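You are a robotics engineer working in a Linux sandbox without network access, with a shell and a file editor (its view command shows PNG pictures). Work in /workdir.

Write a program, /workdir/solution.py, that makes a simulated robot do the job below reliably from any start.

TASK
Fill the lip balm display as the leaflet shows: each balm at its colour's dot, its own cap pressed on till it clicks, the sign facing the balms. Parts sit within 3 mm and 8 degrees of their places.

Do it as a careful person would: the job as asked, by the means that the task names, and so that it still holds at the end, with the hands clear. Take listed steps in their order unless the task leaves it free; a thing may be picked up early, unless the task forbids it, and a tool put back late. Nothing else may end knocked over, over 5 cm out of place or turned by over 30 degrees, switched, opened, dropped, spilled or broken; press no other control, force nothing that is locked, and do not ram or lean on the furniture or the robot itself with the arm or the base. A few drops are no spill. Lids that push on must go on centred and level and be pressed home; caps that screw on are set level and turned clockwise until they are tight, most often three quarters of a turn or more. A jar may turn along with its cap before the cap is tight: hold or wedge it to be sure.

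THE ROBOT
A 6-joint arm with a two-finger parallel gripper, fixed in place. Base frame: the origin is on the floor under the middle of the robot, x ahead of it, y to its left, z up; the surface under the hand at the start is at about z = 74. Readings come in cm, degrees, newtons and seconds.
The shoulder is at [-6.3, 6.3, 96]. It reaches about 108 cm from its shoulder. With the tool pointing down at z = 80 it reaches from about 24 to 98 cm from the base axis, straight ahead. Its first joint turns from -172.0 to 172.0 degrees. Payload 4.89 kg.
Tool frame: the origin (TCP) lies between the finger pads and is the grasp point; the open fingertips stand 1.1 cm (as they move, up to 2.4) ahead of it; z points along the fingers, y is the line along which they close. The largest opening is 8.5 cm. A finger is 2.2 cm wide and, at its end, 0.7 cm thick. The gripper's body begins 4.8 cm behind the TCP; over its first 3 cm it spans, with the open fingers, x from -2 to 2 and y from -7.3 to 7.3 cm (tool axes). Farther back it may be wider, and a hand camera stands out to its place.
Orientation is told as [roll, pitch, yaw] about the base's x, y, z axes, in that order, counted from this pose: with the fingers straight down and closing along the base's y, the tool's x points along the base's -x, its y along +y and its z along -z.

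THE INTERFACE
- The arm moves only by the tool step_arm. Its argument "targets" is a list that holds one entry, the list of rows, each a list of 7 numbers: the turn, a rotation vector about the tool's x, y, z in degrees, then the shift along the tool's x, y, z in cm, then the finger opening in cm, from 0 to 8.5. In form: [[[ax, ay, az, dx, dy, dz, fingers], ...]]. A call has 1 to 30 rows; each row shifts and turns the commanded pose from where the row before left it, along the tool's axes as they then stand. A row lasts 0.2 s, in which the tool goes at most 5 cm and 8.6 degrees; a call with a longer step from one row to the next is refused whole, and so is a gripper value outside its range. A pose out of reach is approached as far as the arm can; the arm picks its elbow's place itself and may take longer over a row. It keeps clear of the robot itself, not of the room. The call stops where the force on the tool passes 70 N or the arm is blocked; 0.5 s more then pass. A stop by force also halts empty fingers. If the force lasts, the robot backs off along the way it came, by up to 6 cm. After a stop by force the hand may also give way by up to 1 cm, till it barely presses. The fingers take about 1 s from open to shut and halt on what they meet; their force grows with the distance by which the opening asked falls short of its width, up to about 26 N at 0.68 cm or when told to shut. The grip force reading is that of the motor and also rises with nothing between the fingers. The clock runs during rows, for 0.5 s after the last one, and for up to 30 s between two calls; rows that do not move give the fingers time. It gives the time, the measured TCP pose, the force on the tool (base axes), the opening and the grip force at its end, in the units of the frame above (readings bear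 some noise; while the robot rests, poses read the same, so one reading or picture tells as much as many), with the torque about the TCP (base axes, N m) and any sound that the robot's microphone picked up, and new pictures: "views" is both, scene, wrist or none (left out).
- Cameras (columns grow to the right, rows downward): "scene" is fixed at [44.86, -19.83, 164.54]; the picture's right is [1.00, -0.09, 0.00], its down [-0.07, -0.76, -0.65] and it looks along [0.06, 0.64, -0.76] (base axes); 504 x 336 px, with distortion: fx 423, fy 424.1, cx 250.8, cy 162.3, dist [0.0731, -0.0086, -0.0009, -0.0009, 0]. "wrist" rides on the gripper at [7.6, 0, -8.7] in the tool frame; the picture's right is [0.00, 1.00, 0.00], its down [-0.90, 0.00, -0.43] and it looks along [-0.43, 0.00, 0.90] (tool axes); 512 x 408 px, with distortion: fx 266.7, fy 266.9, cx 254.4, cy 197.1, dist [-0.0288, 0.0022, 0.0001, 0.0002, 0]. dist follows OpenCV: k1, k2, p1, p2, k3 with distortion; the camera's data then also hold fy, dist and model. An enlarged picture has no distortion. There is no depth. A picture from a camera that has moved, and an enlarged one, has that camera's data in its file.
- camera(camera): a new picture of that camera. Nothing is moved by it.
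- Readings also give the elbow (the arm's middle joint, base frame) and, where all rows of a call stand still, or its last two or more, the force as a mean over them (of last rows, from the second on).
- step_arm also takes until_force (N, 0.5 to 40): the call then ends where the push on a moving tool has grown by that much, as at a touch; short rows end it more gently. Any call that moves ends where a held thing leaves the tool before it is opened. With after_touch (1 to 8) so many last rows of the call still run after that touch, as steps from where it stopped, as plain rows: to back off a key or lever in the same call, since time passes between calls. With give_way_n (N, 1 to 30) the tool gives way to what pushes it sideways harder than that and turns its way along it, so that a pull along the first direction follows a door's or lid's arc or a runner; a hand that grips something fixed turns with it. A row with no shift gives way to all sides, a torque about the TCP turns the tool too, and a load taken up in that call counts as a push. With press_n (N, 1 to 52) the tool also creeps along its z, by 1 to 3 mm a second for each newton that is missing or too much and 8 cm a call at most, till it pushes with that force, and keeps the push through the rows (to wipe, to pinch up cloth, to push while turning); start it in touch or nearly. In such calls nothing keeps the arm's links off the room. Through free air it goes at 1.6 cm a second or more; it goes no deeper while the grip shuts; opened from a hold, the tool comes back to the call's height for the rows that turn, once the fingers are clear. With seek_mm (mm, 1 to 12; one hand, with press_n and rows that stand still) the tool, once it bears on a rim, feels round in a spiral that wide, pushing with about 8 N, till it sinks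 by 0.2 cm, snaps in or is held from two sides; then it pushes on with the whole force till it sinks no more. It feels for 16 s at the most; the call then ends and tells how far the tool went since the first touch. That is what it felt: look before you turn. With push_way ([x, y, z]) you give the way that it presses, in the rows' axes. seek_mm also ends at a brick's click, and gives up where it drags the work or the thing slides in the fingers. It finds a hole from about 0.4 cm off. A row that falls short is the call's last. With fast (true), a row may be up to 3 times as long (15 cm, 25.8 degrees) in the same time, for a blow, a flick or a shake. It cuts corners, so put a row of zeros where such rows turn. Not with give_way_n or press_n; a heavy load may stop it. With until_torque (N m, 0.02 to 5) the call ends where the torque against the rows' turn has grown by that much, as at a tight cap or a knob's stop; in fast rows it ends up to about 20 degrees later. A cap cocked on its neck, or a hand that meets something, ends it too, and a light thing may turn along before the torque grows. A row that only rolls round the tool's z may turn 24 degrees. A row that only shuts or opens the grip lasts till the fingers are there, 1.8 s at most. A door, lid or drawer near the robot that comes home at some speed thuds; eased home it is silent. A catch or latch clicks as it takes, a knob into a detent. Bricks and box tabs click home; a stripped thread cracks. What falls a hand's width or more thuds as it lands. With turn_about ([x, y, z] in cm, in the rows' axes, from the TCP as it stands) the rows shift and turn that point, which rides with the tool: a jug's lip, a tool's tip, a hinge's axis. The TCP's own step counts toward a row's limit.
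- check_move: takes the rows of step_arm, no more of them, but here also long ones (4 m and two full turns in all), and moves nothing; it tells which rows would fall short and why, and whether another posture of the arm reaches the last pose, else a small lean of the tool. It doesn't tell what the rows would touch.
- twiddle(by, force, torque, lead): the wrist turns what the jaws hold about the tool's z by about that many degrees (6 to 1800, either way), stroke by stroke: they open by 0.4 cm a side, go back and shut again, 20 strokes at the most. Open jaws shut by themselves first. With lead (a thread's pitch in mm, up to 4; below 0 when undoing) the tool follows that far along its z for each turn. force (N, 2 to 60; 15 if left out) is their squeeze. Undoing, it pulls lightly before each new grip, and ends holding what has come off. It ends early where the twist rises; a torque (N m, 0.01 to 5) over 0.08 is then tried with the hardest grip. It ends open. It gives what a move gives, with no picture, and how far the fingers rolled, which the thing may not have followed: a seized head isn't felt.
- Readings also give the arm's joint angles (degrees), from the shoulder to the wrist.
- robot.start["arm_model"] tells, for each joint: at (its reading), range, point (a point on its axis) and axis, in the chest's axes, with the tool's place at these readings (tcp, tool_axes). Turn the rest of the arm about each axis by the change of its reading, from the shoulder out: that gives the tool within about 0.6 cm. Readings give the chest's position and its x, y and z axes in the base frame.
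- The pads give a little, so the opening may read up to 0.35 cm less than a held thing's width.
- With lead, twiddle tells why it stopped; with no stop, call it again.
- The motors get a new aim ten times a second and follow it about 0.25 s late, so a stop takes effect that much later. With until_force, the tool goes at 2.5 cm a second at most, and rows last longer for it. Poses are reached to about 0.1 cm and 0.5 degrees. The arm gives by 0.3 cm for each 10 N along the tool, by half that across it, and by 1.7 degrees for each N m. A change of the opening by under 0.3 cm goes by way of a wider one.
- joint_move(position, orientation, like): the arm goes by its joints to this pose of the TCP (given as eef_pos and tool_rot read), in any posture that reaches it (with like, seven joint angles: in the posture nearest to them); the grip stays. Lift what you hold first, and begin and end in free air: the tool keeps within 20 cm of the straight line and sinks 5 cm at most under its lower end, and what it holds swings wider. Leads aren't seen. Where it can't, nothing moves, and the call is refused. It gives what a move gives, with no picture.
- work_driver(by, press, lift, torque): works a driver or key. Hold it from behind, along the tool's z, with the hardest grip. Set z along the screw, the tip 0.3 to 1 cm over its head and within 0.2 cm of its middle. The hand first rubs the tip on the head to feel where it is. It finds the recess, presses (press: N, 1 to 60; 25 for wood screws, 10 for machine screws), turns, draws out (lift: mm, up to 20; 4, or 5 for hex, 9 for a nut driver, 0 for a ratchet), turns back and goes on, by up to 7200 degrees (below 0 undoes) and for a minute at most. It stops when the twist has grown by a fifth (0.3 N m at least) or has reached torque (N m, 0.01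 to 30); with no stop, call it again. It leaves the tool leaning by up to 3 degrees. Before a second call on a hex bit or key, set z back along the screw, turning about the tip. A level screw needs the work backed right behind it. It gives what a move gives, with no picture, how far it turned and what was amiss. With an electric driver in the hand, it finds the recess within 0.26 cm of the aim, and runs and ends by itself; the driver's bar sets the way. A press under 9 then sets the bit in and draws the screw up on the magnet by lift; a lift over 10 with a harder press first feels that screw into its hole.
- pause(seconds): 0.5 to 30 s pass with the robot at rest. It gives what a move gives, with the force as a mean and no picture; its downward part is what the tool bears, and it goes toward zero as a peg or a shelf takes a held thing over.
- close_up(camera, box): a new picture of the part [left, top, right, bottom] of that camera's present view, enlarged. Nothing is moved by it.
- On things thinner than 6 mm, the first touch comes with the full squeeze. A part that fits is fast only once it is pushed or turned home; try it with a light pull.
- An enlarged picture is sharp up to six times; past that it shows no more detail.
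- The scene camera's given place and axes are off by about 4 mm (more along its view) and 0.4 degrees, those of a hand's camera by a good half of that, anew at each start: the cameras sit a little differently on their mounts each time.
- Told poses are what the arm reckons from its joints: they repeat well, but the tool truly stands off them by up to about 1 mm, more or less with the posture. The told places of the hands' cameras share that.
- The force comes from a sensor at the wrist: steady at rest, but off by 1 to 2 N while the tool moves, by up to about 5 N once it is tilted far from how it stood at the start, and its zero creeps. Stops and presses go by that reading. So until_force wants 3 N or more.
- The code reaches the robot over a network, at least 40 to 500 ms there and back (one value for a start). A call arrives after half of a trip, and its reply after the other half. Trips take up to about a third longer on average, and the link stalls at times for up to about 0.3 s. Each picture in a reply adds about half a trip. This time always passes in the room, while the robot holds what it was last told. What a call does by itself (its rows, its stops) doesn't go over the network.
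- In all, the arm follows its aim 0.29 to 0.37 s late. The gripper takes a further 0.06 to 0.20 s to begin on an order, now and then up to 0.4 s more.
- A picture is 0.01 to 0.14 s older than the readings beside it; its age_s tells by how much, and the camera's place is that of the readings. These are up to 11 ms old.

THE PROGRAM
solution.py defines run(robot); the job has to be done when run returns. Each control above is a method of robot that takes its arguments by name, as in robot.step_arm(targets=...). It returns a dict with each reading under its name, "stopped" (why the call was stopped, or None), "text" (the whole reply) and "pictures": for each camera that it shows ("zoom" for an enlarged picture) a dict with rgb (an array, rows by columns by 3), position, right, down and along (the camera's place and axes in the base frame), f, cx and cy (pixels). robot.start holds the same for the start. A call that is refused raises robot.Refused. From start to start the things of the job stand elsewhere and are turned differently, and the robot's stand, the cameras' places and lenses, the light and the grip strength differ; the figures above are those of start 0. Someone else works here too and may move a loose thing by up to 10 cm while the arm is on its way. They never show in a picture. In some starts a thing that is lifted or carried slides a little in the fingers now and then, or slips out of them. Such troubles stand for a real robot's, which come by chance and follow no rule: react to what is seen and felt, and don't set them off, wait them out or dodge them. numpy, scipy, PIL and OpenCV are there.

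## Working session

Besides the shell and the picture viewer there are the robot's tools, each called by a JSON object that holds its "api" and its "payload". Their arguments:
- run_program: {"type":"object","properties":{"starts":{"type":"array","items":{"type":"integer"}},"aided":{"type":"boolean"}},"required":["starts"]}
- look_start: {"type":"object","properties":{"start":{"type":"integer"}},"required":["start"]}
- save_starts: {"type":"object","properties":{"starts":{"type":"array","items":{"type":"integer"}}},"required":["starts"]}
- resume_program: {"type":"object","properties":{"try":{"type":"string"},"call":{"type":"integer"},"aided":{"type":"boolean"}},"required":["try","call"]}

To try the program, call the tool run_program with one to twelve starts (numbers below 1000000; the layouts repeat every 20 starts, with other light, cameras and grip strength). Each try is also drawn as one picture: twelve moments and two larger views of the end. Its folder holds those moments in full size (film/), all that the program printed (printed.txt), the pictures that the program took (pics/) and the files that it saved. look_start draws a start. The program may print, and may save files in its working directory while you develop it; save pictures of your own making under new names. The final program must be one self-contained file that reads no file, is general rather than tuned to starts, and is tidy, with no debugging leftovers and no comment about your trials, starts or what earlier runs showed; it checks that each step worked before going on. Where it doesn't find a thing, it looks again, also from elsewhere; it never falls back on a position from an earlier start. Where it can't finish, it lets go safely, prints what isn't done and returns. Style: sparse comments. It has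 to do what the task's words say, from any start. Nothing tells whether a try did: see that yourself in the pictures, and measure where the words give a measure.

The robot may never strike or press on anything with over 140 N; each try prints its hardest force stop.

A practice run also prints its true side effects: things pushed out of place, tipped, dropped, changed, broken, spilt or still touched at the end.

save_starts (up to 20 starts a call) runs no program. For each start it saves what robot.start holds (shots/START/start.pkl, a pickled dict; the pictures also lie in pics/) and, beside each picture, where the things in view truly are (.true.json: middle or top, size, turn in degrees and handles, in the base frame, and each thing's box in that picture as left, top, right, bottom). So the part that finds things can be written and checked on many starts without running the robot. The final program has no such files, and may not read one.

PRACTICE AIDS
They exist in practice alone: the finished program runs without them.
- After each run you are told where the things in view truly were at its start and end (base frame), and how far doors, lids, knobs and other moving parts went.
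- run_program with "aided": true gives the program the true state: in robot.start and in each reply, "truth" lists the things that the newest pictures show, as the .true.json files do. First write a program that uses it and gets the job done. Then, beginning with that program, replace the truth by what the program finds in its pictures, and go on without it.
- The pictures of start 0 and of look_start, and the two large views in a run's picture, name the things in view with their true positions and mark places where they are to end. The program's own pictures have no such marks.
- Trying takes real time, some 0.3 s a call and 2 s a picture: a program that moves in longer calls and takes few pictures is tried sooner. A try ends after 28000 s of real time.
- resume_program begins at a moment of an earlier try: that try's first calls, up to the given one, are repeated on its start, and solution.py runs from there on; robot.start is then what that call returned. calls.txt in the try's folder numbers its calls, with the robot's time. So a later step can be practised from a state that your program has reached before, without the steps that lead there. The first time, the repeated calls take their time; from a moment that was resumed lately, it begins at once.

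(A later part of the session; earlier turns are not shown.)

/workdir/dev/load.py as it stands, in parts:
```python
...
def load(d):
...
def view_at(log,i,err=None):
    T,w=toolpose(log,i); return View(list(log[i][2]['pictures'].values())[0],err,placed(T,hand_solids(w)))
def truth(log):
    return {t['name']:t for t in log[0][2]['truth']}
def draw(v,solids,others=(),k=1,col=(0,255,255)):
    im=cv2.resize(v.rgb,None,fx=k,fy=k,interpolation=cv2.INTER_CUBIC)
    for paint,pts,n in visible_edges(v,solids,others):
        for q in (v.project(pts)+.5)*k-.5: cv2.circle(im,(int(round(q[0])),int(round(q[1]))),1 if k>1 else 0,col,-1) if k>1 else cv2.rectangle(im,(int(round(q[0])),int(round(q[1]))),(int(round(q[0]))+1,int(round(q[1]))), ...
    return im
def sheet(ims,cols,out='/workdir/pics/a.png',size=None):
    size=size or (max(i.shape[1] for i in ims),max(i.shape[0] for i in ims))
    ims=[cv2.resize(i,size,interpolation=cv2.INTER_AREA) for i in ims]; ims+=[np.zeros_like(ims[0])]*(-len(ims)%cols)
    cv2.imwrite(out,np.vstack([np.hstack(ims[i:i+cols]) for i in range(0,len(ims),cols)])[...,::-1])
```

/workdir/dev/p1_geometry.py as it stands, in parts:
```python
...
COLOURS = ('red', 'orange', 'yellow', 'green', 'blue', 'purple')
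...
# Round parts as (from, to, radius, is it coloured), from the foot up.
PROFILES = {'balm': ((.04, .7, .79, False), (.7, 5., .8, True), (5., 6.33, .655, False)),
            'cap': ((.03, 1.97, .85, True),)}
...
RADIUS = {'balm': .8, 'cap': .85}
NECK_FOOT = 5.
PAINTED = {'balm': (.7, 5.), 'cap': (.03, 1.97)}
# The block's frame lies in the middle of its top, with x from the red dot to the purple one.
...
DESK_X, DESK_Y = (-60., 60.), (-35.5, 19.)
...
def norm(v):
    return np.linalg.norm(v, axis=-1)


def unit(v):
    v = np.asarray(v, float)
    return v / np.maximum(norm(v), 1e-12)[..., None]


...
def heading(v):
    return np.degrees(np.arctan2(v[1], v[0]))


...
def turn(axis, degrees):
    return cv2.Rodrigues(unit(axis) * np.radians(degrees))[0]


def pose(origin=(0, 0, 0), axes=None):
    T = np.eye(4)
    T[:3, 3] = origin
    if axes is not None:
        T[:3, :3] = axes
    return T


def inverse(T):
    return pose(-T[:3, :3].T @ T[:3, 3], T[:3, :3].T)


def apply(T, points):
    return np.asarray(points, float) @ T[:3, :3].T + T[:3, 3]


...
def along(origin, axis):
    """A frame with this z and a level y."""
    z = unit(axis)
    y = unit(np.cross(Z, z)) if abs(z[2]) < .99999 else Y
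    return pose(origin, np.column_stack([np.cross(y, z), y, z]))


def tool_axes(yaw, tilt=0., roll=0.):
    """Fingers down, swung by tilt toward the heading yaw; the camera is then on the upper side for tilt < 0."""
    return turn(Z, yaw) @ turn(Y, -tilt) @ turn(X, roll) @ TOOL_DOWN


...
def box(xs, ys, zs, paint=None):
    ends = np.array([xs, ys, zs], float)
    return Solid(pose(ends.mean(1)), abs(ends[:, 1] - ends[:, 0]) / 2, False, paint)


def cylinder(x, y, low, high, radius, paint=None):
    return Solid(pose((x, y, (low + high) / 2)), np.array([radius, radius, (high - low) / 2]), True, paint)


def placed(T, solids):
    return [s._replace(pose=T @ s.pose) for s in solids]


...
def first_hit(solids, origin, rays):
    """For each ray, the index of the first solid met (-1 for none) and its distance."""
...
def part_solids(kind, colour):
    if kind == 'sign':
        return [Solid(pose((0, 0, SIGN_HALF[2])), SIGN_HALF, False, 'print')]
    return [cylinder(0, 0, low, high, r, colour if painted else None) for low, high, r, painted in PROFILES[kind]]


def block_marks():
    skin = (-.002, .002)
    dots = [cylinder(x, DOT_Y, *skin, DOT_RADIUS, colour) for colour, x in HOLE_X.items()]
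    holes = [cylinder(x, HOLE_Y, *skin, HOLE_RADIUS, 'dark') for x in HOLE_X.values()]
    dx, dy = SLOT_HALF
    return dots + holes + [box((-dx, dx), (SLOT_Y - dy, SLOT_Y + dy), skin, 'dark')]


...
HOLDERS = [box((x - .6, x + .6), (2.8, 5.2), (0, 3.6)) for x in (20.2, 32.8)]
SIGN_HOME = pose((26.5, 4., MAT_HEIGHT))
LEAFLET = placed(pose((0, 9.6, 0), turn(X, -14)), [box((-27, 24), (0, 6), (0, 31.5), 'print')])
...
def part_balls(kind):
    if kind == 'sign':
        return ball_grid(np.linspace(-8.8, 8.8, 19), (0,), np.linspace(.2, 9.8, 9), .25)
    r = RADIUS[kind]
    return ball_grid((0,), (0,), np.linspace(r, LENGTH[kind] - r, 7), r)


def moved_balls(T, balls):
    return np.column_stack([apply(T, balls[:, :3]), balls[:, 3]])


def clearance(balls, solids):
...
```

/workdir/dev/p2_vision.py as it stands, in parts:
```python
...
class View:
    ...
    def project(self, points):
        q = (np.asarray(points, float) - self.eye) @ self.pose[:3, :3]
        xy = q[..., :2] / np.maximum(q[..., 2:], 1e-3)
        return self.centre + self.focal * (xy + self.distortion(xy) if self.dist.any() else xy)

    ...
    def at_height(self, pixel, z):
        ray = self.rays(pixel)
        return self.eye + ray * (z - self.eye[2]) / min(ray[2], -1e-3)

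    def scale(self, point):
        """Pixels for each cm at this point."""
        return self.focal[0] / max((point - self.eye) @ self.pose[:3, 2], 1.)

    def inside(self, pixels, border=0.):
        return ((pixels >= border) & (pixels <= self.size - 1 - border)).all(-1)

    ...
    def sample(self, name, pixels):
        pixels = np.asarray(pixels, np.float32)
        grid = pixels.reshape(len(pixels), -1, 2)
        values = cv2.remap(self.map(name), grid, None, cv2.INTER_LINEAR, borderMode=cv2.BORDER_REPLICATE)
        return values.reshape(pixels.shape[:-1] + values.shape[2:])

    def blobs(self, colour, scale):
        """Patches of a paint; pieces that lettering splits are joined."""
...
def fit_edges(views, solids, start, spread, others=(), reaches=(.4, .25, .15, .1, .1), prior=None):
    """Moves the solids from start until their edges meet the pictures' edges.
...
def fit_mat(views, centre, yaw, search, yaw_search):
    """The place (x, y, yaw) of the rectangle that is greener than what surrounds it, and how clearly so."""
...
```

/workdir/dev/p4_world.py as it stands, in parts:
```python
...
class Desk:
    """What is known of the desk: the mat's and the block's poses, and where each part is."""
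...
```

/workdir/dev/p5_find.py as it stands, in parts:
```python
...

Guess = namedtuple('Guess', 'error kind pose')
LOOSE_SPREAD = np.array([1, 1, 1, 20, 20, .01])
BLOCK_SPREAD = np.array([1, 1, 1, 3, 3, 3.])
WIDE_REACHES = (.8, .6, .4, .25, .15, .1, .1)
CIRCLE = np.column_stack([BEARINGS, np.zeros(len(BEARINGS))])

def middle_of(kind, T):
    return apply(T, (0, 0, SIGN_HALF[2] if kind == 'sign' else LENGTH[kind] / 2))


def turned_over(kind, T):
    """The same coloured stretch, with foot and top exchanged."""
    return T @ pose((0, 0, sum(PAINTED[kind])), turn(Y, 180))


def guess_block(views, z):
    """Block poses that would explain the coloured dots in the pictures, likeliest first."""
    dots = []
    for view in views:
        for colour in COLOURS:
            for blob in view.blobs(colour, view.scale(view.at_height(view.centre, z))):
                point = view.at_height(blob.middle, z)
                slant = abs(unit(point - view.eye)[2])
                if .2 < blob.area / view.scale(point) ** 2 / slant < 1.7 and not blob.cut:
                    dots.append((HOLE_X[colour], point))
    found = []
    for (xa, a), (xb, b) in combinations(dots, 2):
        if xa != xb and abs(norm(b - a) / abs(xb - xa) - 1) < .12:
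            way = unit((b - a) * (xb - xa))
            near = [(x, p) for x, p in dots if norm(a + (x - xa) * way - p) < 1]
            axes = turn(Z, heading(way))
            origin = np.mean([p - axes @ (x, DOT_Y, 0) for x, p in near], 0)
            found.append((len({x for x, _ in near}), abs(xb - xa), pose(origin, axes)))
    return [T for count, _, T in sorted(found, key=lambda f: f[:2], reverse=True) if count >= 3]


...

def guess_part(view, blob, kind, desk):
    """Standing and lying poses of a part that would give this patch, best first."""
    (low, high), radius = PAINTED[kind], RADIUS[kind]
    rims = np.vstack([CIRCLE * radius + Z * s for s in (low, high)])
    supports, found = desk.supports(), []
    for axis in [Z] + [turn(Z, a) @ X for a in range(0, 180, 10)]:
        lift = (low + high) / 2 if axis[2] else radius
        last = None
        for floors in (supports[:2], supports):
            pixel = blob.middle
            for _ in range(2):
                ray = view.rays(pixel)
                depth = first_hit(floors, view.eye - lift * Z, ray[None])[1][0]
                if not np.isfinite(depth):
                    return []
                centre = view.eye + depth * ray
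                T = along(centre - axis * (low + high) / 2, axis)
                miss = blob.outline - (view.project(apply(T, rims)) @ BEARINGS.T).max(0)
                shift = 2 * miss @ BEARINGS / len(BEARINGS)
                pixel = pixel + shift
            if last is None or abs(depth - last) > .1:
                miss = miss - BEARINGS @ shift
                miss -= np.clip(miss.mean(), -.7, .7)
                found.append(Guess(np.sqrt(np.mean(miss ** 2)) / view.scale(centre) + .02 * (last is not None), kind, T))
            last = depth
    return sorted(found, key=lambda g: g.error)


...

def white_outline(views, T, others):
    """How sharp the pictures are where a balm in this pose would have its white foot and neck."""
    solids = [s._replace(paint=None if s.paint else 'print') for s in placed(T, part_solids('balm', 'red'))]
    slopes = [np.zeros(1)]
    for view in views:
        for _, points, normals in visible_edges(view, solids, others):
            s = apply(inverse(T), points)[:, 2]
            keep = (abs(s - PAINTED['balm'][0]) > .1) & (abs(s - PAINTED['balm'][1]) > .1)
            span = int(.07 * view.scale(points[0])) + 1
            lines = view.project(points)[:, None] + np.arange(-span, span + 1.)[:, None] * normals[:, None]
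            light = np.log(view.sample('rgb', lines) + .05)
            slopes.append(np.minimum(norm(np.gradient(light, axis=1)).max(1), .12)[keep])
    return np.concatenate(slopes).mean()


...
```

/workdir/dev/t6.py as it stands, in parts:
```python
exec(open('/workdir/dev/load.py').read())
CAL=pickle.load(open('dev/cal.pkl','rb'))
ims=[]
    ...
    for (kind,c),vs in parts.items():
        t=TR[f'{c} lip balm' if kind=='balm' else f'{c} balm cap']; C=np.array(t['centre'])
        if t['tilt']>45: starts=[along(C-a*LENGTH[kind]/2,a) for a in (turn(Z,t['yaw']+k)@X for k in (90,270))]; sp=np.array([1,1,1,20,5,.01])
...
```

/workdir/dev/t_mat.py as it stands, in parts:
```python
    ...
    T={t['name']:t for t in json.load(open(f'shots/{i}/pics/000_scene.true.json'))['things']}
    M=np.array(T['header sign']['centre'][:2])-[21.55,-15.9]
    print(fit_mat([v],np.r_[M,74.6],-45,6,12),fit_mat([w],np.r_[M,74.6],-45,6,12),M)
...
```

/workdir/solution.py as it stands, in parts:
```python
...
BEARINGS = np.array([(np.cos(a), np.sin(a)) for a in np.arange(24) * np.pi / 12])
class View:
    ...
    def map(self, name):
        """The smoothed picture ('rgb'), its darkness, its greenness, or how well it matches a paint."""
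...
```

View /workdir/pics/a.png

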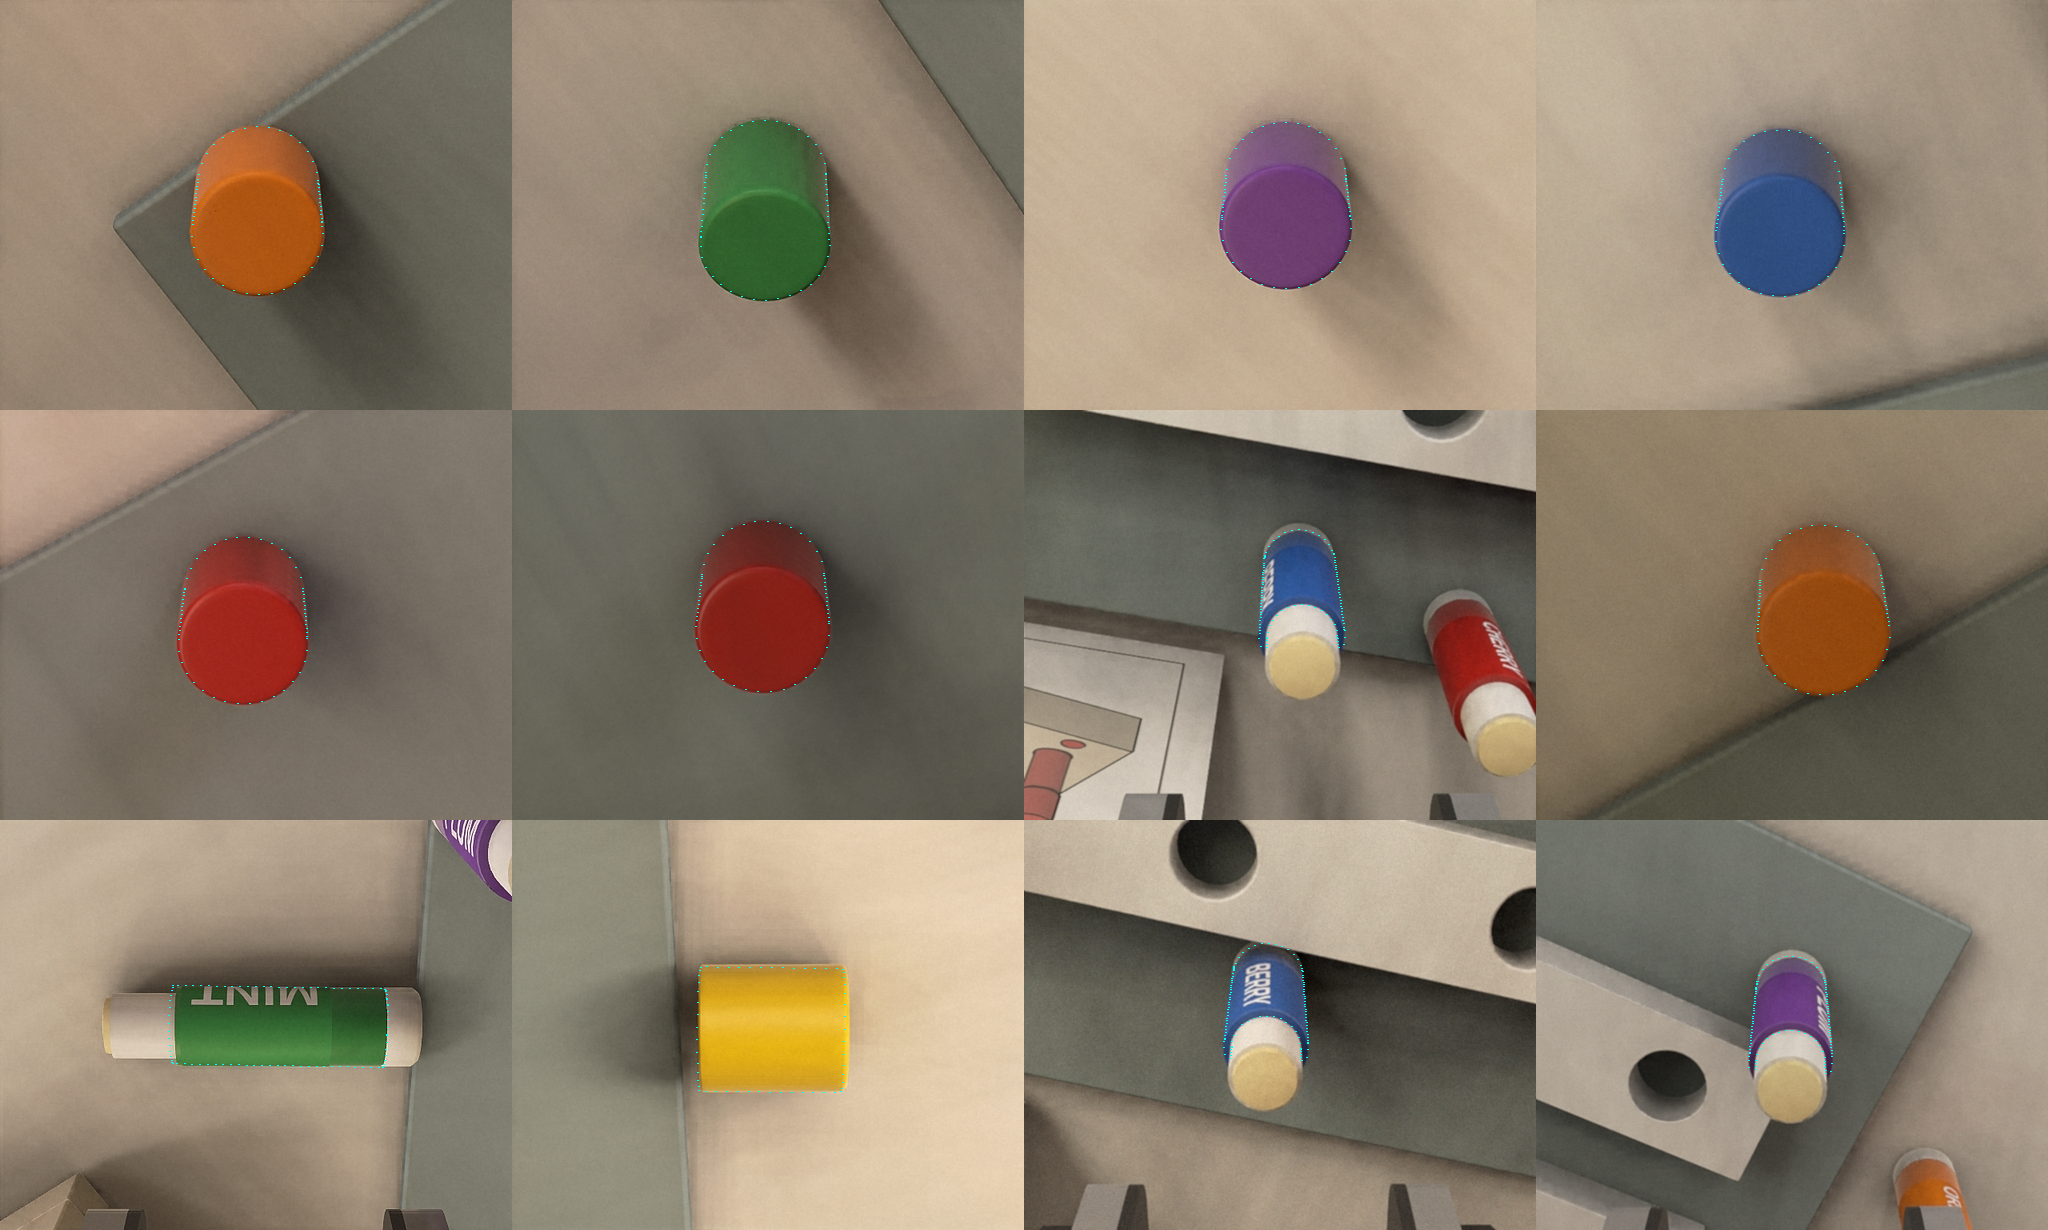

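```bash
cd /workdir && python3 - <<'EOF'
s=open('dev/p1_geometry.py').read()
s=s.replace("((.04, .7, .79, False), (.7, 5., .8, True), (5., 6.33, .655, False))","((.04, .7, .79, False), (.7, 4.94, .8, True), (4.94, 6.33, .655, False))")
s=s.replace("NECK_FOOT = 5.\n","NECK_FOOT = 4.92\n").replace("PAINTED = {'balm': (.7, 5.),","PAINTED = {'balm': (.7, 4.94),")
s=s.replace('"""Fingers down, swung by tilt toward the heading yaw; the camera is then on the upper side for tilt < 0."""','"""Fingers down, swung by tilt toward the heading yaw; the camera is on the side away from that heading."""')
open('dev/p1_geometry.py','w').write(s)
s=open('dev/p5_find.py').read()
a=s.index('def guess_part'); b=s.index('def white_outline')
s=s[:a]+'''def is_upright(T):
    return abs(T[2, 2]) > .7


def patch_outline(view, kind, T):
    """How far the coloured stretch reaches along each bearing; a balm's neck hides the far half of its rim."""
    eye, rims = apply(inverse(T), view.eye), []
    for s, side in zip(PAINTED[kind], (-1, 1)):
        hidden = kind == 'balm' and side * (eye[2] - s) > 0
        rims.append(CIRCLE[(CIRCLE @ unit(eye * (1, 1, 0)) > -.3) | (not hidden)] * RADIUS[kind] + Z * s)
    return (view.project(apply(T, np.vstack(rims))) @ BEARINGS.T).max(0)


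def guess_part(view, blob, kind, supports):
    """The standing and the lying pose on each support that would best give this patch."""
    middle, found = np.mean(PAINTED[kind]), {}
    for axis, floors in product([Z] + [turn(Z, a) @ X for a in range(0, 180, 12)], (supports[:2], supports)):
        pixel, lift = blob.middle, middle if axis[2] else RADIUS[kind]
        for _ in range(2):
            ray = view.rays(pixel)
            index, depth = first_hit(floors, view.eye - lift * Z, ray[None])
            centre = view.eye + min(depth[0], 200) * ray
            T = along(centre - axis * middle, axis)
            miss = blob.outline - patch_outline(view, kind, T)
            shift = 2 * miss @ BEARINGS / len(BEARINGS)
            pixel = pixel + shift
        error, key = np.std(miss - BEARINGS @ shift), (axis[2], index[0])
        if index[0] >= 0 and error < found.get(key, (.7 * view.scale(centre),))[0]:
            found[key] = error, T
    return [T for _, T in found.values()]


def agreement(views, part, T, others):
    """The area where the pictures show the part's colour as expected, as a share and in square cm."""
    solids, middle = placed(T, part_solids(*part)), middle_of(part[0], T)
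    paints = np.array([s.paint or '' for s in solids] + [''])
    both = either = 0
    for view in views:
        pixels = view.project(middle) + GRID * view.scale(middle)
        if not view.inside(pixels).any():
            continue
        rays = view.rays(pixels)
        index, depth = first_hit(solids, view.eye, rays)
        expected = paints[index] == part[1]
        near = view.inside(pixels) & (cv2.dilate(expected.astype(np.uint8), np.ones((11, 11), np.uint8)) > 0)
        depth = np.where(index >= 0, depth, norm(middle - view.eye))[near]
        screens = view.blockers + list(others)
        front, ahead = first_hit(screens, view.eye, rays[near])
        known = (ahead > depth - .3) & ~np.array([s.paint == part[1] for s in screens] + [False])[front]
        seen, expected = view.sample(part[1], pixels)[near][known], expected[near][known]
        both += (seen * expected).sum() * GRID_STEP ** 2
        either += np.maximum(seen, expected).sum() * GRID_STEP ** 2
    return both / (either + .3), both


def settle(views, part, T, others):
    """Fits a part that rests on something; several pictures can tell its height and slope too."""
    free = len(views) > 1
    spread = (1, 1, .08, .5, .5, .01) if is_upright(T) else (.3 if free else .08, 1, 1, 20, 8 if free else 1, .01)
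    return fit_edges(views, part_solids(*part), T, np.array(spread), others, (.6, .4, .25, .15, .1)).pose


def locate(part, views, desk, least=.45):
    """The pose of a loose part that best explains the pictures, or None; which end is its top is left open."""
    kind, colour = part
    supports = desk.supports()
    fixed = placed(desk.mat, HOLDERS + LEAFLET) + desk.part_solids(skip=[p for p in desk.loose if p[0] != 'sign'] + [part])
    twins = desk.part_solids(skip=[p for p in desk.loose if p[1] != colour or p == part] + [part])
    twins = [s for s in twins + ([] if desk.block is None else placed(desk.block, block_marks())) if s.paint == colour]
    others = desk.solids(skip=[part]) + [s._replace(half=s.half + .15) for s in twins]
    guesses = [desk.loose[part]] if part in desk.loose else []
    for view in views:
        for blob in view.blobs(colour, view.scale(view.at_height(view.centre, desk.height))):
            point = view.at_height(blob.middle, desk.height + 1)
            x, y, _ = apply(inverse(desk.mat), point)
            if DESK_X[0] < x < DESK_X[1] and DESK_Y[0] < y < DESK_Y[1] + 4 and .7 < blob.area / view.scale(point) ** 2 < 16:
                guesses += guess_part(view, blob, kind, supports)

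    def score(T):
        balls = moved_balls(T, part_balls(kind))
        if clearance(balls, supports + fixed + twins) < -.7:
            return 0.
        share, area = agreement(views, part, T, others)
        return share * min(1, area / 1.2)

    ranked, tried = sorted(((score(T), i, T) for i, T in enumerate(guesses)), reverse=True), []
    for value, _, T in ranked:
        if value > least / 2 and len(tried) < 4 and not any(is_same(kind, T, other, .5, 15) for other in tried):
            tried.append(T)
    fitted = [settle(views, part, T, others) for T in tried]
    best = max(((score(T), i, T) for i, T in enumerate(fitted)), default=(0,))
    locate.scores = best[0], [round(score(T), 2) for T in fitted]
    return best[2] if best[0] > least else None


'''+s[b:]
s=s.replace("Guess = namedtuple('Guess', 'error kind pose')\nLOOSE_SPREAD = np.array([1, 1, 1, 20, 20, .01])\n","")
s=s.replace("CIRCLE = np.col","GRID_STEP = .2\nGRID = GRID_STEP * np.stack(np.meshgrid(np.arange(-19, 20), np.arange(-19, 20)), -1)\nCIRCLE = np.col")
s=s.replace('''def guess_block(''','''def is_same(kind, A, B, reach, degrees):
    """Whether two poses cover the same place, whichever end is the top."""
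    middle = (0, 0, np.mean(PAINTED[kind]))
    return norm(apply(A, middle) - apply(B, middle)) < reach and abs(A[:3, 2] @ B[:3, 2]) > np.cos(np.radians(degrees))


def guess_block(''',1)
open('dev/p5_find.py','w').write(s)
EOF
cat > dev/t4.py <<'EOF'
exec(open('/workdir/dev/load.py').read())
CAL=pickle.load(open('dev/cal.pkl','rb'))
for d in sorted(CAL):
    log,ex=load(d); TR=truth(log); B,E=CAL[d]; t0=time.time()
    desk=Desk(); M=np.array(TR['header sign']['centre'][:2])-[21.55,-15.9]
    vs=[view_at(log,e[0],E) for e in ex if e[1]=='survey']
    xy,yaw,sc=fit_mat(vs,np.r_[M+1,74.6],-44,4,4)
    desk.mat=pose([*xy,74.05],turn(Z,yaw)); desk.block=B; desk.loose['sign',None]=desk.mat@SIGN_HOME
    out=[]; t0=time.time()
    def tr(kind,c): return TR[f'{c} lip balm' if kind=='balm' else f'{c} balm cap']
    def rep(kind,c,T):
        t=tr(kind,c)
        if T is None: return f'{c}{kind} MISSING {locate.scores}'
        e=min(norm(middle_of(kind,P)-t['centre']) for P in (T,turned_over(kind,T))); bad=is_upright(T)!=(t['tilt']<45)
        return f"{c[0]}{kind[0]}:{e:.1f}/{locate.scores[0]:.2f}"+(f'!POSE{locate.scores[1]}' if bad else '')+('!!FAR' if e>1 else '')
    for kind in ('balm','cap'):
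        for c in COLOURS:
            T=locate((kind,c),vs,desk); out.append(rep(kind,c,T))
            if T is not None: desk.loose[kind,c]=T
    print(d,' '.join(out),round(time.time()-t0,1)); t0=time.time()
    o=[]
    for e in ex:
        if e[1]!='part': continue
        kind,c=e[2:]; o.append(rep(kind,c,locate((kind,c),[view_at(log,e[0],E)],desk)))
    print('     ',' '.join(o),round(time.time()-t0,1))
EOF
python3 dev/t4.py
```

```text
runs/006_start11 rb:0.2/0.78 ob:70.3/0.56!!FAR yb:41.9/0.52!POSE[np.float32(0.52), np.float32(0.45), np.float32(0.44), np.float32(0.46)]!!FAR gb:0.2/0.79 bb:0.2/0.64 pb:0.2/0.53 rc:0.2/0.87 oc:70.6/0.46!!FAR yc:41.9/0.74!POSE[np.float32(0.74), np.float32(0.61), np.float32(0.59), np.float32(0.61)]!!FAR gc:0.2/0.78 bc:0.1/0.59 pc:0.1/0.69 10.5
      rb:0.2/0.77 rb:0.1/0.82 rb:0.2/0.84 rb:0.1/0.83 yellowbalm MISSING (0, []) gb:0.2/0.79 gb:0.1/0.87 greenbalm MISSING (np.float32(0.32151234), [0.0, np.float32(0.32)]) greenbalm MISSING (np.float32(0.3791254), [0.0, np.float32(0.38)]) bb:0.1/0.78 orangecap MISSING (0, []) yellowcap MISSING (0, []) yellowcap MISSING (0, []) yellowcap MISSING (0, []) yellowcap MISSING (0, []) gc:0.1/0.83 pc:0.1/0.75 1.7
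runs/006_start18 rb:57.1/0.65!!FAR ob:0.1/0.55 yb:0.4/0.60 gb:73.7/0.61!!FAR bluebalm MISSING (np.float32(0.42634696), [np.float32(0.38), np.float32(0.43), np.float32(0.29), np.float32(0.27)]) pb:0.2/0.73 rc:56.9/0.66!!FAR oc:0.2/0.82 yc:0.2/0.78 greencap MISSING (np.float32(0.3014478), [np.float32(0.3)]) bc:0.1/0.54 pc:0.2/0.71 13.9
      redbalm MISSING (0, []) yb:0.4/0.64 greenbalm MISSING (np.float32(0.19947748), [0.0, np.float32(0.2)]) gb:0.2/0.74 greenbalm MISSING (0.0, [0.0]) gb:0.1/0.71 bb:0.1/0.61 purplebalm MISSING (np.float32(0.32124993), [0.0, np.float32(0.32)]) pb:0.1/0.81 pb:0.1/0.79 pb:0.2/0.85 oc:0.1/0.89 greencap MISSING (0, []) pc:0.2/0.79 pc:0.1/0.83 pc:0.2/0.78 pc:0.2/0.70 3.5
runs/007_start0 rb:0.1/0.82 ob:0.2/0.47 yb:48.4/0.61!!FAR gb:0.1/0.58 bb:0.1/0.64 pb:0.2/0.62 rc:0.0/0.86 oc:0.0/0.79 yc:49.2/0.48!!FAR gc:0.1/0.78 bc:0.1/0.58 pc:0.1/0.77 8.7
      rb:0.1/0.80 rb:0.1/0.82 rb:0.1/0.81 rb:0.1/0.85 ob:0.2/0.58 gb:0.1/0.49 pb:0.2/0.68 rc:0.1/0.88 oc:0.1/0.90 oc:0.0/0.84 oc:0.0/0.88 oc:0.1/0.87 yellowcap MISSING (0, []) bc:0.1/0.71 1.6
runs/007_start16 rb:0.1/0.73 ob:71.4/0.58!!FAR yb:0.1/0.77 gb:0.1/0.75 bb:0.1/0.56 purplebalm MISSING (np.float32(0.37558246), [np.float32(0.38), np.float32(0.36), np.float32(0.31), np.float32(0.32)]) rc:0.0/0.87 orangecap MISSING (np.float32(0.39436007), [np.float32(0.39), np.float32(0.39)]) yc:0.0/0.75 gc:0.1/0.76 bc:0.1/0.78 pc:0.0/0.68 14.1
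      ob:0.1/0.59 gb:0.1/0.82 gb:0.0/0.87 gb:0.0/0.73 gb:0.1/0.85 purplebalm MISSING (np.float32(0.3968145), [np.float32(0.4), np.float32(0.21)]) rc:0.1/0.89 yc:0.1/0.76 gc:0.0/0.85 gc:0.0/0.82 gc:0.0/0.70 gc:0.0/0.62 bc:0.1/0.82 2.7
runs/007_start17 rb:0.1/0.63 ob:0.1/0.77 yb:0.2/0.75 gb:57.1/0.55!POSE[0.0, np.float32(0.55), np.float32(0.48), np.float32(0.49)]!!FAR bb:0.1/0.68 pb:0.1/0.79 rc:0.1/0.81 oc:0.1/0.79 yc:0.1/0.77 greencap MISSING (np.float32(0.41548634), [np.float32(0.42), np.float32(0.4), np.float32(0.39)]) bc:0.1/0.66 pc:0.1/0.77 13.1
      ob:0.1/0.81 ob:0.1/0.84 ob:0.1/0.77 ob:0.1/0.87 gb:0.1/0.50 purplebalm MISSING (np.float32(0.31386715), [0.0, np.float32(0.31)]) purplebalm MISSING (np.float32(0.3515378), [0.0, np.float32(0.35)]) purplebalm MISSING (np.float32(0.3429241), [0.0, np.float32(0.34)]) pb:0.1/0.86 rc:0.1/0.86 yc:0.1/0.79 bc:0.1/0.67 pc:0.1/0.78 pc:0.1/0.71 pc:0.1/0.82 pc:0.0/0.81 3.9
runs/007_start2 rb:48.3/0.66!!FAR ob:0.1/0.52 yb:0.1/0.75 gb:0.1/0.54 bb:0.1/0.55 pb:54.7/0.54!POSE[np.float32(0.54), np.float32(0.51), np.float32(0.43), np.float32(0.51)]!!FAR redcap MISSING (np.float32(0.37723896), [np.float32(0.38), np.float32(0.34)]) oc:0.1/0.77 yc:0.2/0.76 gc:0.2/0.74 bc:0.1/0.78 pc:54.7/0.47!!FAR 10.3
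      rb:0.1/0.61 yb:0.1/0.75 bb:0.1/0.70 oc:0.1/0.81 gc:0.0/0.80 gc:0.1/0.77 gc:0.1/0.77 gc:0.1/0.83 purplecap MISSING (0, []) 0.9
runs/007_start5 rb:0.2/0.76 ob:0.1/0.69 yb:0.2/0.81 gb:58.9/0.53!POSE[np.float32(0.53), np.float32(0.47), np.float32(0.52), np.float32(0.52)]!!FAR bb:0.1/0.73 pb:52.3/0.65!!FAR rc:0.2/0.86 oc:0.3/0.84 yc:0.2/0.84 greencap MISSING (np.float32(0.4114534), [np.float32(0.41), np.float32(0.37), np.float32(0.41), np.float32(0.4)]) bc:0.2/0.84 pc:52.8/0.51!!FAR 10.3
      ob:0.1/0.68 gb:0.1/0.59 purplebalm MISSING (0, []) rc:0.2/0.88 rc:0.2/0.88 rc:0.1/0.86 rc:0.1/0.89 oc:0.2/0.81 oc:0.2/0.80 oc:0.3/0.86 oc:0.2/0.87 yc:0.2/0.89 bc:0.3/0.88 1.4
runs/007_start9 rb:62.0/0.50!POSE[np.float32(0.47), np.float32(0.45), np.float32(0.5), np.float32(0.48)]!!FAR ob:70.0/0.52!!FAR yb:1.6/0.61!!FAR gb:65.8/0.55!POSE[np.float32(0.55), np.float32(0.5), np.float32(0.42), np.float32(0.29)]!!FAR bb:35.1/0.53!!FAR pb:0.1/0.58 redcap MISSING (0, []) orangecap MISSING (np.float32(0.35381332), [np.float32(0.35), np.float32(0.33), np.float32(0.31), np.float32(0.31)]) yc:0.1/0.80 greencap MISSING (np.float32(0.35337487), [np.float32(0.34), np.float32(0.33), np.float32(0.35)]) bc:35.1/0.61!!FAR pc:0.1/0.78 6.8
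      rb:0.1/0.82 rb:0.1/0.82 rb:0.1/0.75 rb:0.1/0.83 yb:0.1/0.76 bluebalm MISSING (0, []) redcap MISSING (0, []) redcap MISSING (0, []) redcap MISSING (0, []) redcap MISSING (0, []) orangecap MISSING (0, []) greencap MISSING (0, []) pc:0.1/0.86 0.9
```

```bash
cd /workdir && cat > dev/t7.py <<'EOF'
exec(open('/workdir/dev/load.py').read())
CAL=pickle.load(open('dev/cal.pkl','rb'))
ims=[]
for d,c in [('runs/006_start11','orange'),('runs/006_start11','yellow'),('runs/006_start18','red'),('runs/006_start18','blue'),('runs/007_start16','purple'),('runs/007_start9','green'),('runs/007_start9','orange'),('runs/007_start9','red')]:
    log,ex=load(d); TR=truth(log); B,E=CAL[d]
    vs=[view_at(log,e[0],E) for e in ex if e[1]=='survey']
    for t,sel in ((TR[f'{c} lip balm'],vs[:2]),(TR[f'{c} balm cap'],vs[2:])):
      for v in sel:
        p=v.project(np.array(t['centre']))
        g=(p+np.stack(np.meshgrid(np.arange(-32,32,.333),np.arange(-32,32,.333)),-1)).astype(np.float32)
        a=cv2.remap(v.rgb,g,None,cv2.INTER_CUBIC); m=cv2.remap(v.map(c),g,None,cv2.INTER_LINEAR)
        ims+= [a,cv2.cvtColor((m*255).astype(np.uint8),cv2.COLOR_GRAY2RGB)]
sheet(ims,8)
EOF
python3 dev/t7.py
```

```text
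(no output)
```

View /workdir/pics/a.png

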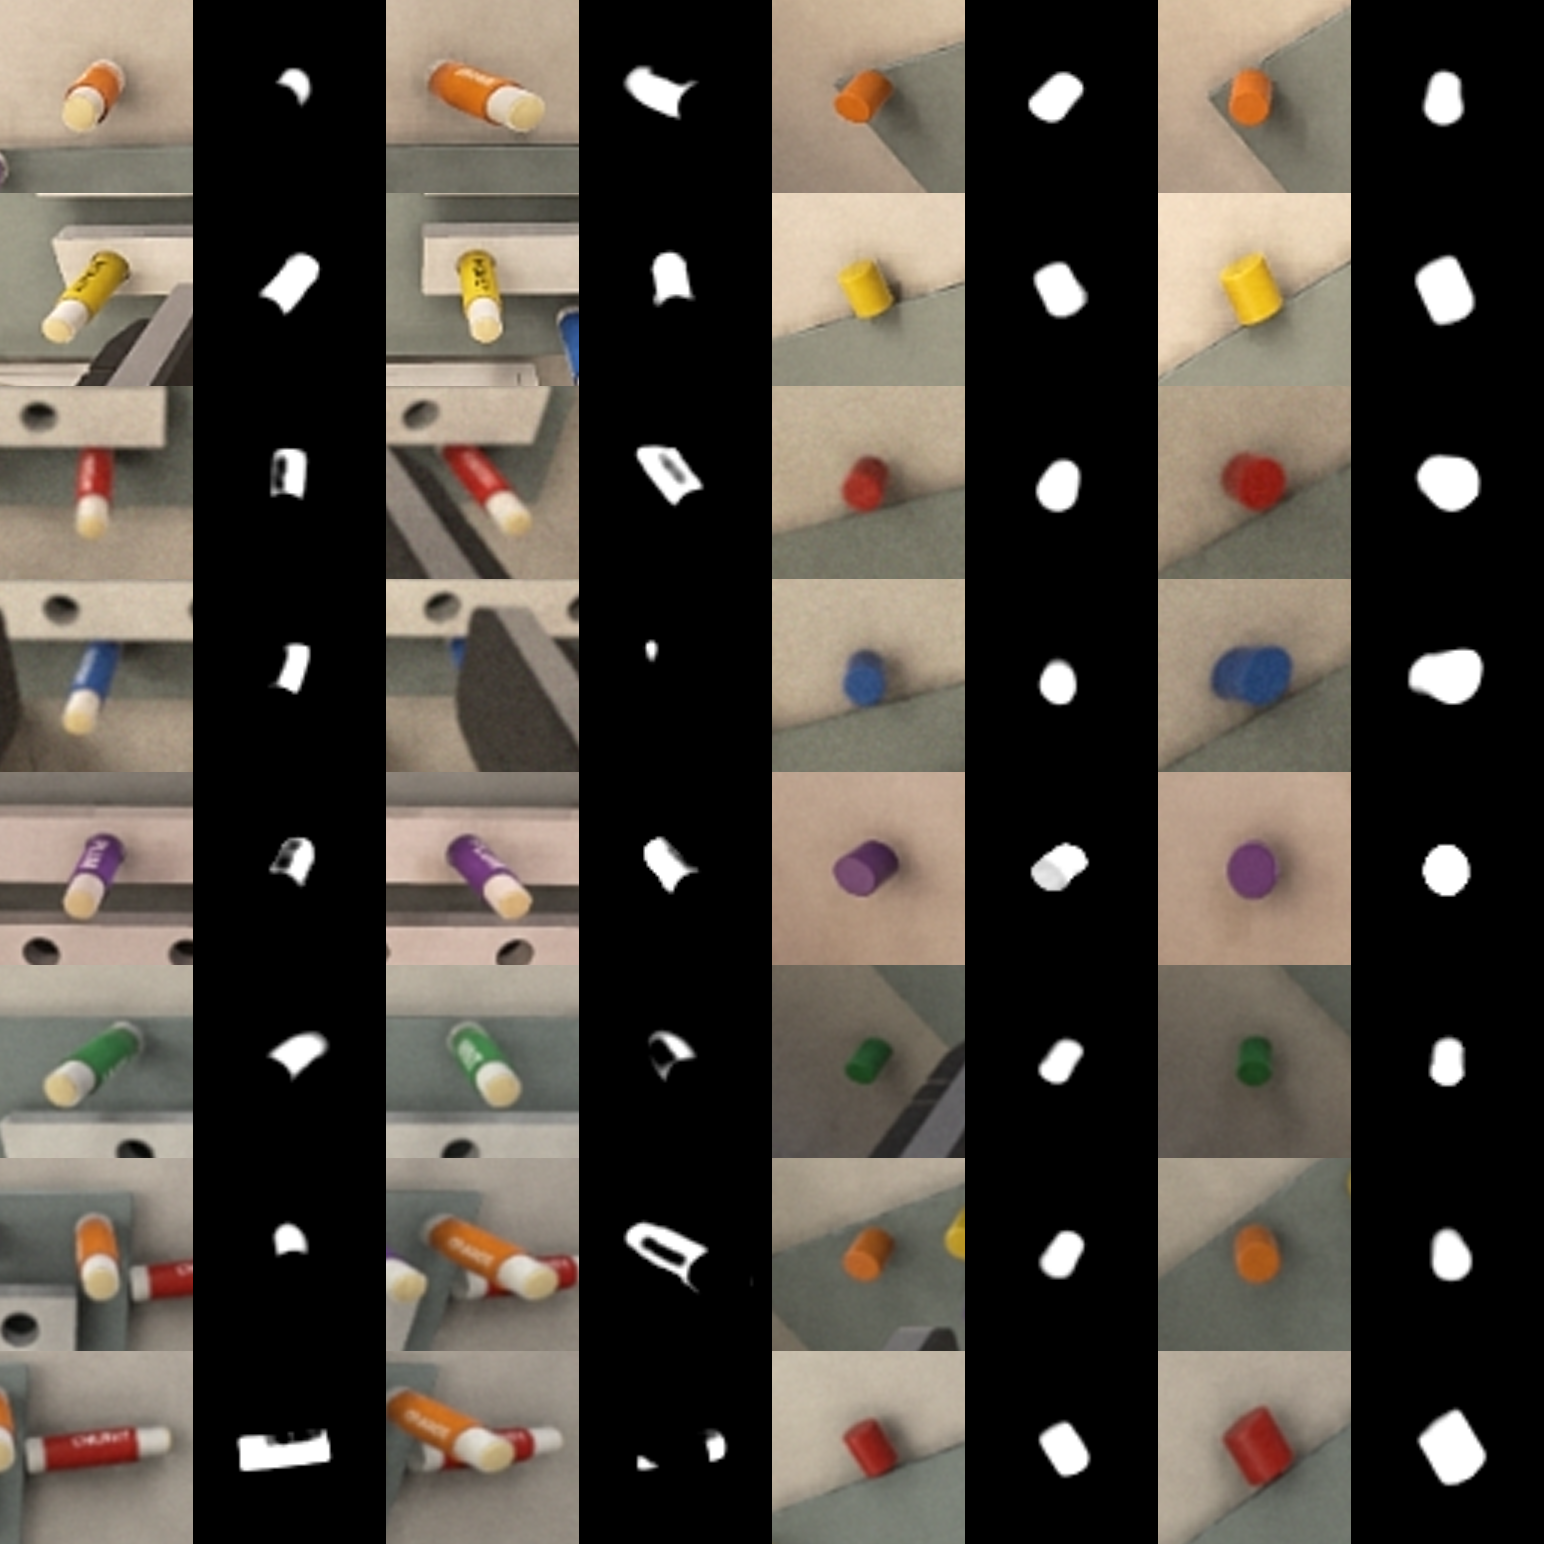

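```bash
cd /workdir && cat > dev/t8.py <<'EOF'
exec(open('/workdir/dev/load.py').read())
# where do balms stand, in the mat's frame
for st in range(20):
    T=json.load(open(glob.glob(f'shots/{st}/pics/000_scene*.true.json')[0])); T=T if isinstance(T,list) else T.get('things',T)
    TR={t['name']:t for t in T}
    M=pose([*(np.array(TR['header sign']['centre'][:2])-[21.55,-15.9]),74],turn(Z,-45))
    print(st,' '.join('%s(%.1f,%.1f,%.1f%s)'%(n[0],*apply(inverse(M),t['centre']),'L' if t['tilt']>45 else '' if t['tilt']<1 else '~%d'%t['tilt']) for n,t in TR.items() if 'lip balm' in n and 'leaf' not in n))
CAL=pickle.load(open('dev/cal.pkl','rb'))
d='runs/006_start11'; log,ex=load(d); TR=truth(log); B,E=CAL[d]
desk=Desk(); M=np.array(TR['header sign']['centre'][:2])-[21.55,-15.9]
desk.mat=pose([*M,74.05],turn(Z,-45)); desk.block=B
t=TR['green lip balm']; a=turn(Z,t['yaw']+90)@X; T=along(np.array(t['centre'])-3.2*a,a)
ims=[]
for e in ex:
    if e[1:]==('part','balm','green'):
        v=view_at(log,e[0],E)
        for P in (T,turned_over('balm',T)):
            S=settle([v],('balm','green'),P,desk.solids()); print(agreement([v],('balm','green'),P,desk.solids()),agreement([v],('balm','green'),S,desk.solids()),(S-P)[:3,3].round(2))
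        ims+=[draw(v,placed(T,part_solids('balm','green'))),cv2.cvtColor((v.map('green')*255).astype(np.uint8),cv2.COLOR_GRAY2RGB)]
sheet(ims,4,size=(384,307))
EOF
python3 dev/t8.py
```

```text
0 r(-44.4,5.6,0.8L) o(-42.1,-2.7,3.2) y(-20.7,5.2,3.8) g(-14.7,-13.2,3.2) b(-24.0,-0.2,3.8) p(-36.7,-6.1,3.8)
1 r(-39.0,1.3,3.8) o(-42.7,-5.1,3.2) y(-18.1,6.2,3.8) g(-24.4,-5.9,3.8) b(-31.6,4.9,3.8) p(-29.3,-7.5,3.8) l(0.0,0.0,1.8)
2 r(-26.3,7.7,3.8) o(-36.0,-7.2,3.8) y(-12.3,5.3,3.8) g(-11.3,-6.8,3.8) b(-22.3,6.8,3.8) p(-23.2,-6.4,3.8) l(0.0,0.0,1.8)
3 r(-31.5,2.6,3.8) o(-38.6,-1.5,3.8) y(-11.5,4.6,3.8) g(-15.7,-12.2,0.8L) b(-22.5,7.5,3.8) p(-23.0,-10.3,3.2)
4 r(-42.0,-2.7,3.2) o(-33.1,-6.3,3.8) y(-22.0,7.0,3.8) g(-20.9,-10.6,3.2) b(-24.5,2.5,3.8) p(-28.9,-5.6,3.8) l(0.0,0.0,1.8)
5 r(-43.0,4.6,3.2) o(-42.4,-8.3,3.2) y(-16.9,6.7,3.8) g(-22.8,-8.4,3.8) b(-24.6,5.3,3.8) p(-32.1,-8.2,3.8)
6 r(-32.7,4.9,3.8) o(-43.2,-5.6,0.8L) y(-23.7,6.8,3.8) g(-26.3,-7.2,3.8) b(-28.1,7.8,3.8) p(-33.9,-0.2,3.8)
7 r(-31.4,2.5,3.8) o(-25.8,-11.9,3.2) y(-15.0,6.3,3.8) g(-15.1,-10.7,3.2) b(-24.5,2.5,3.8) p(-20.8,-7.1,3.8) l(0.0,0.0,1.8)
8 r(-39.6,5.0,3.8) o(-37.4,-10.7,3.2) y(-14.1,3.1,3.8) g(-23.2,-5.5,3.8) b(-27.0,-0.5,3.8) p(-31.8,-12.3,0.8L) l(-0.0,-0.0,1.8)
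9 r(-43.2,-5.2,0.8L) o(-38.3,-7.3,3.8) y(-22.0,6.0,3.8) g(-21.0,-8.2,3.8) b(-24.6,2.4,3.8) p(-33.2,-7.2,3.8) l(-0.0,-0.0,1.8)
10 r(-31.4,2.5,3.8) o(-38.4,-5.2,3.8) y(-23.1,5.1,3.8) g(-18.1,-5.7,3.8) b(-26.7,7.2,3.8) p(-28.0,-3.0,3.8)
11 r(-43.4,3.9,0.8L) o(-32.6,-11.8,3.2) y(-17.6,2.5,3.8) g(-22.9,-12.3,0.8L) b(-22.8,6.5,3.8) p(-27.4,-8.3,3.8)
12 r(-28.8,8.4,3.8) o(-41.0,3.5,3.2) y(-17.6,2.5,3.8) g(-18.6,-7.0,3.8) b(-24.5,2.5,3.8) p(-28.3,-10.6,3.2) l(-0.0,-0.0,1.8)
13 r(-37.1,7.5,3.8) o(-38.6,-8.5,3.8) y(-21.0,-0.0,3.8) g(-18.9,-6.3,3.8) b(-27.8,8.1,3.8) p(-28.0,-3.1,3.8)
14 r(-31.6,2.5,3.8) o(-38.3,-12.3,0.8L) y(-14.8,6.0,3.8) g(-16.7,-6.8,3.8) b(-26.9,6.8,3.8) p(-33.6,-8.4,3.8)
15 r(-34.1,6.0,3.8) o(-29.7,-24.6,3.2) y(-17.6,2.5,3.8) g(-10.7,-20.6,3.2) b(-22.3,7.2,3.8) p(-26.2,-8.0,3.8)
16 r(-37.0,8.0,3.8) o(-38.1,-8.7,3.8) y(-13.0,6.3,3.8) g(-22.9,-12.4,0.8L) b(-25.4,8.0,3.8) p(-28.0,-3.1,3.8)
17 r(-32.2,8.0,3.8) o(-43.7,-3.6,0.8L) y(-13.8,4.6,3.8) g(-18.1,-10.1,3.2) b(-25.8,6.1,3.8) p(-29.8,-12.3,0.8L)
18 r(-34.2,5.0,3.8) o(-42.5,-9.4,3.2) y(-17.4,2.5,3.8) g(-23.4,-12.3,0.8L) b(-26.2,5.1,3.8) p(-28.0,-12.2,0.8L) l(0.0,0.0,1.8)
19 r(-31.6,2.5,3.8) o(-46.6,8.7,3.2) y(-22.5,7.2,3.8) g(-21.0,-6.5,3.8) b(-24.5,2.5,3.8) p(-30.1,-16.9,3.2)
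(np.float32(0.50317), np.float32(4.6346087)) (np.float32(0.5655675), np.float32(5.0599985)) [ 0.13 -0.07  0.  ]
(np.float32(0.5017747), np.float32(4.589413)) (np.float32(0.5359868), np.float32(4.8282256)) [-0.06 -0.26  0.  ]
(np.float32(0.55865425), np.float32(4.7312903)) (np.float32(0.6487388), np.float32(5.1661716)) [ 0.2   0.14 -0.01]
(np.float32(0.55185235), np.float32(4.472698)) (np.float32(0.6684185), np.float32(5.007274)) [ 0.25  0.16 -0.01]
(np.float32(0.60652673), np.float32(5.3468657)) (np.float32(0.6167397), np.float32(5.37723)) [ 0.14  0.03 -0.01]
(np.float32(0.591713), np.float32(5.1922545)) (np.float32(0.6002067), np.float32(5.1715984)) [ 0.12  0.03 -0.01]
(np.float32(0.58601135), np.float32(4.804491)) (np.float32(0.67838883), np.float32(5.2587485)) [ 0.17  0.04 -0.01]
(np.float32(0.57276905), np.float32(4.8675156)) (np.float32(0.6298393), np.float32(5.238078)) [ 0.07 -0.07  0.  ]
```

View /workdir/pics/a.png

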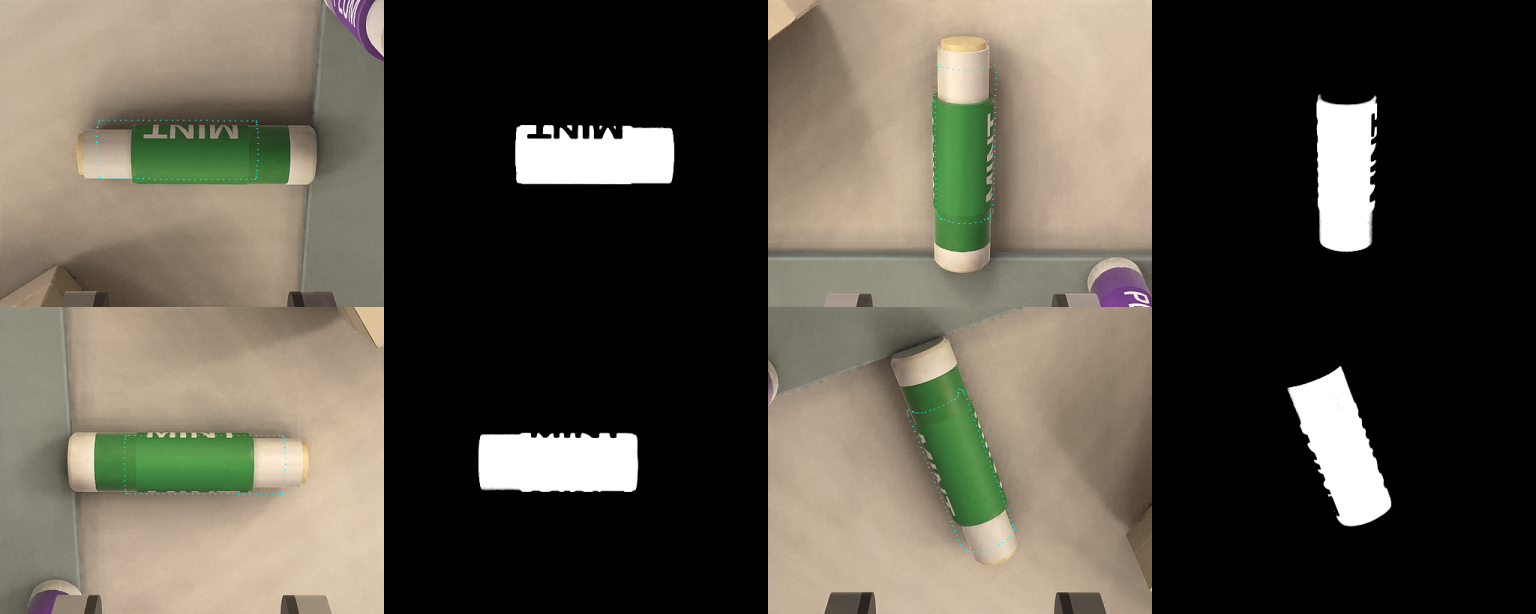

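```bash
cd /workdir && cat > dev/t8.py <<'EOF'
exec(open('/workdir/dev/load.py').read())
CAL=pickle.load(open('dev/cal.pkl','rb'))
ims=[]
for d in ('runs/006_start11','runs/007_start17'):
    log,ex=load(d); TR=truth(log); B,E=CAL[d]
    M=pose([*(np.array(TR['header sign']['centre'][:2])-[21.55,-15.9]),74.05],turn(Z,-45))
    vs=[view_at(log,e[0],E) for e in ex if e[1]=='survey']
    R=[box((-37.5,-15),(y-1.5,y+1.5),(0.6,2.6),'print') for y in (-3,2.5)]
    holes=[cylinder(x,y,2.598,2.602,.87,'dark') for x,y in ((-35,-3),(-28,-3),(-21,-3),(-31.5,2.5),(-24.5,2.5),(-17.5,2.5))]
    f=fit_edges(vs[:2],holes,M,np.array([1,1,1,.1,.1,.1]),reaches=WIDE_REACHES); print((inverse(M)@f.pose)[:3,3].round(2),f.share)
    for v in vs[:2]:
        im=draw(v,placed(M,R+holes),k=3); p=((v.project(apply(M,(-26,0,2)))+.5)*3).astype(int)
        im=cv2.copyMakeBorder(im,500,500,500,500,0)[p[1]+280:p[1]+720,p[0]+100:p[0]+900]; ims.append(im)
sheet(ims,2)
EOF
python3 dev/t8.py
```

```text
[ 0.1  -0.08 -0.65] 0.9497354497354498
[-0.03 -0.13 -0.61] 0.9973958333333334
```

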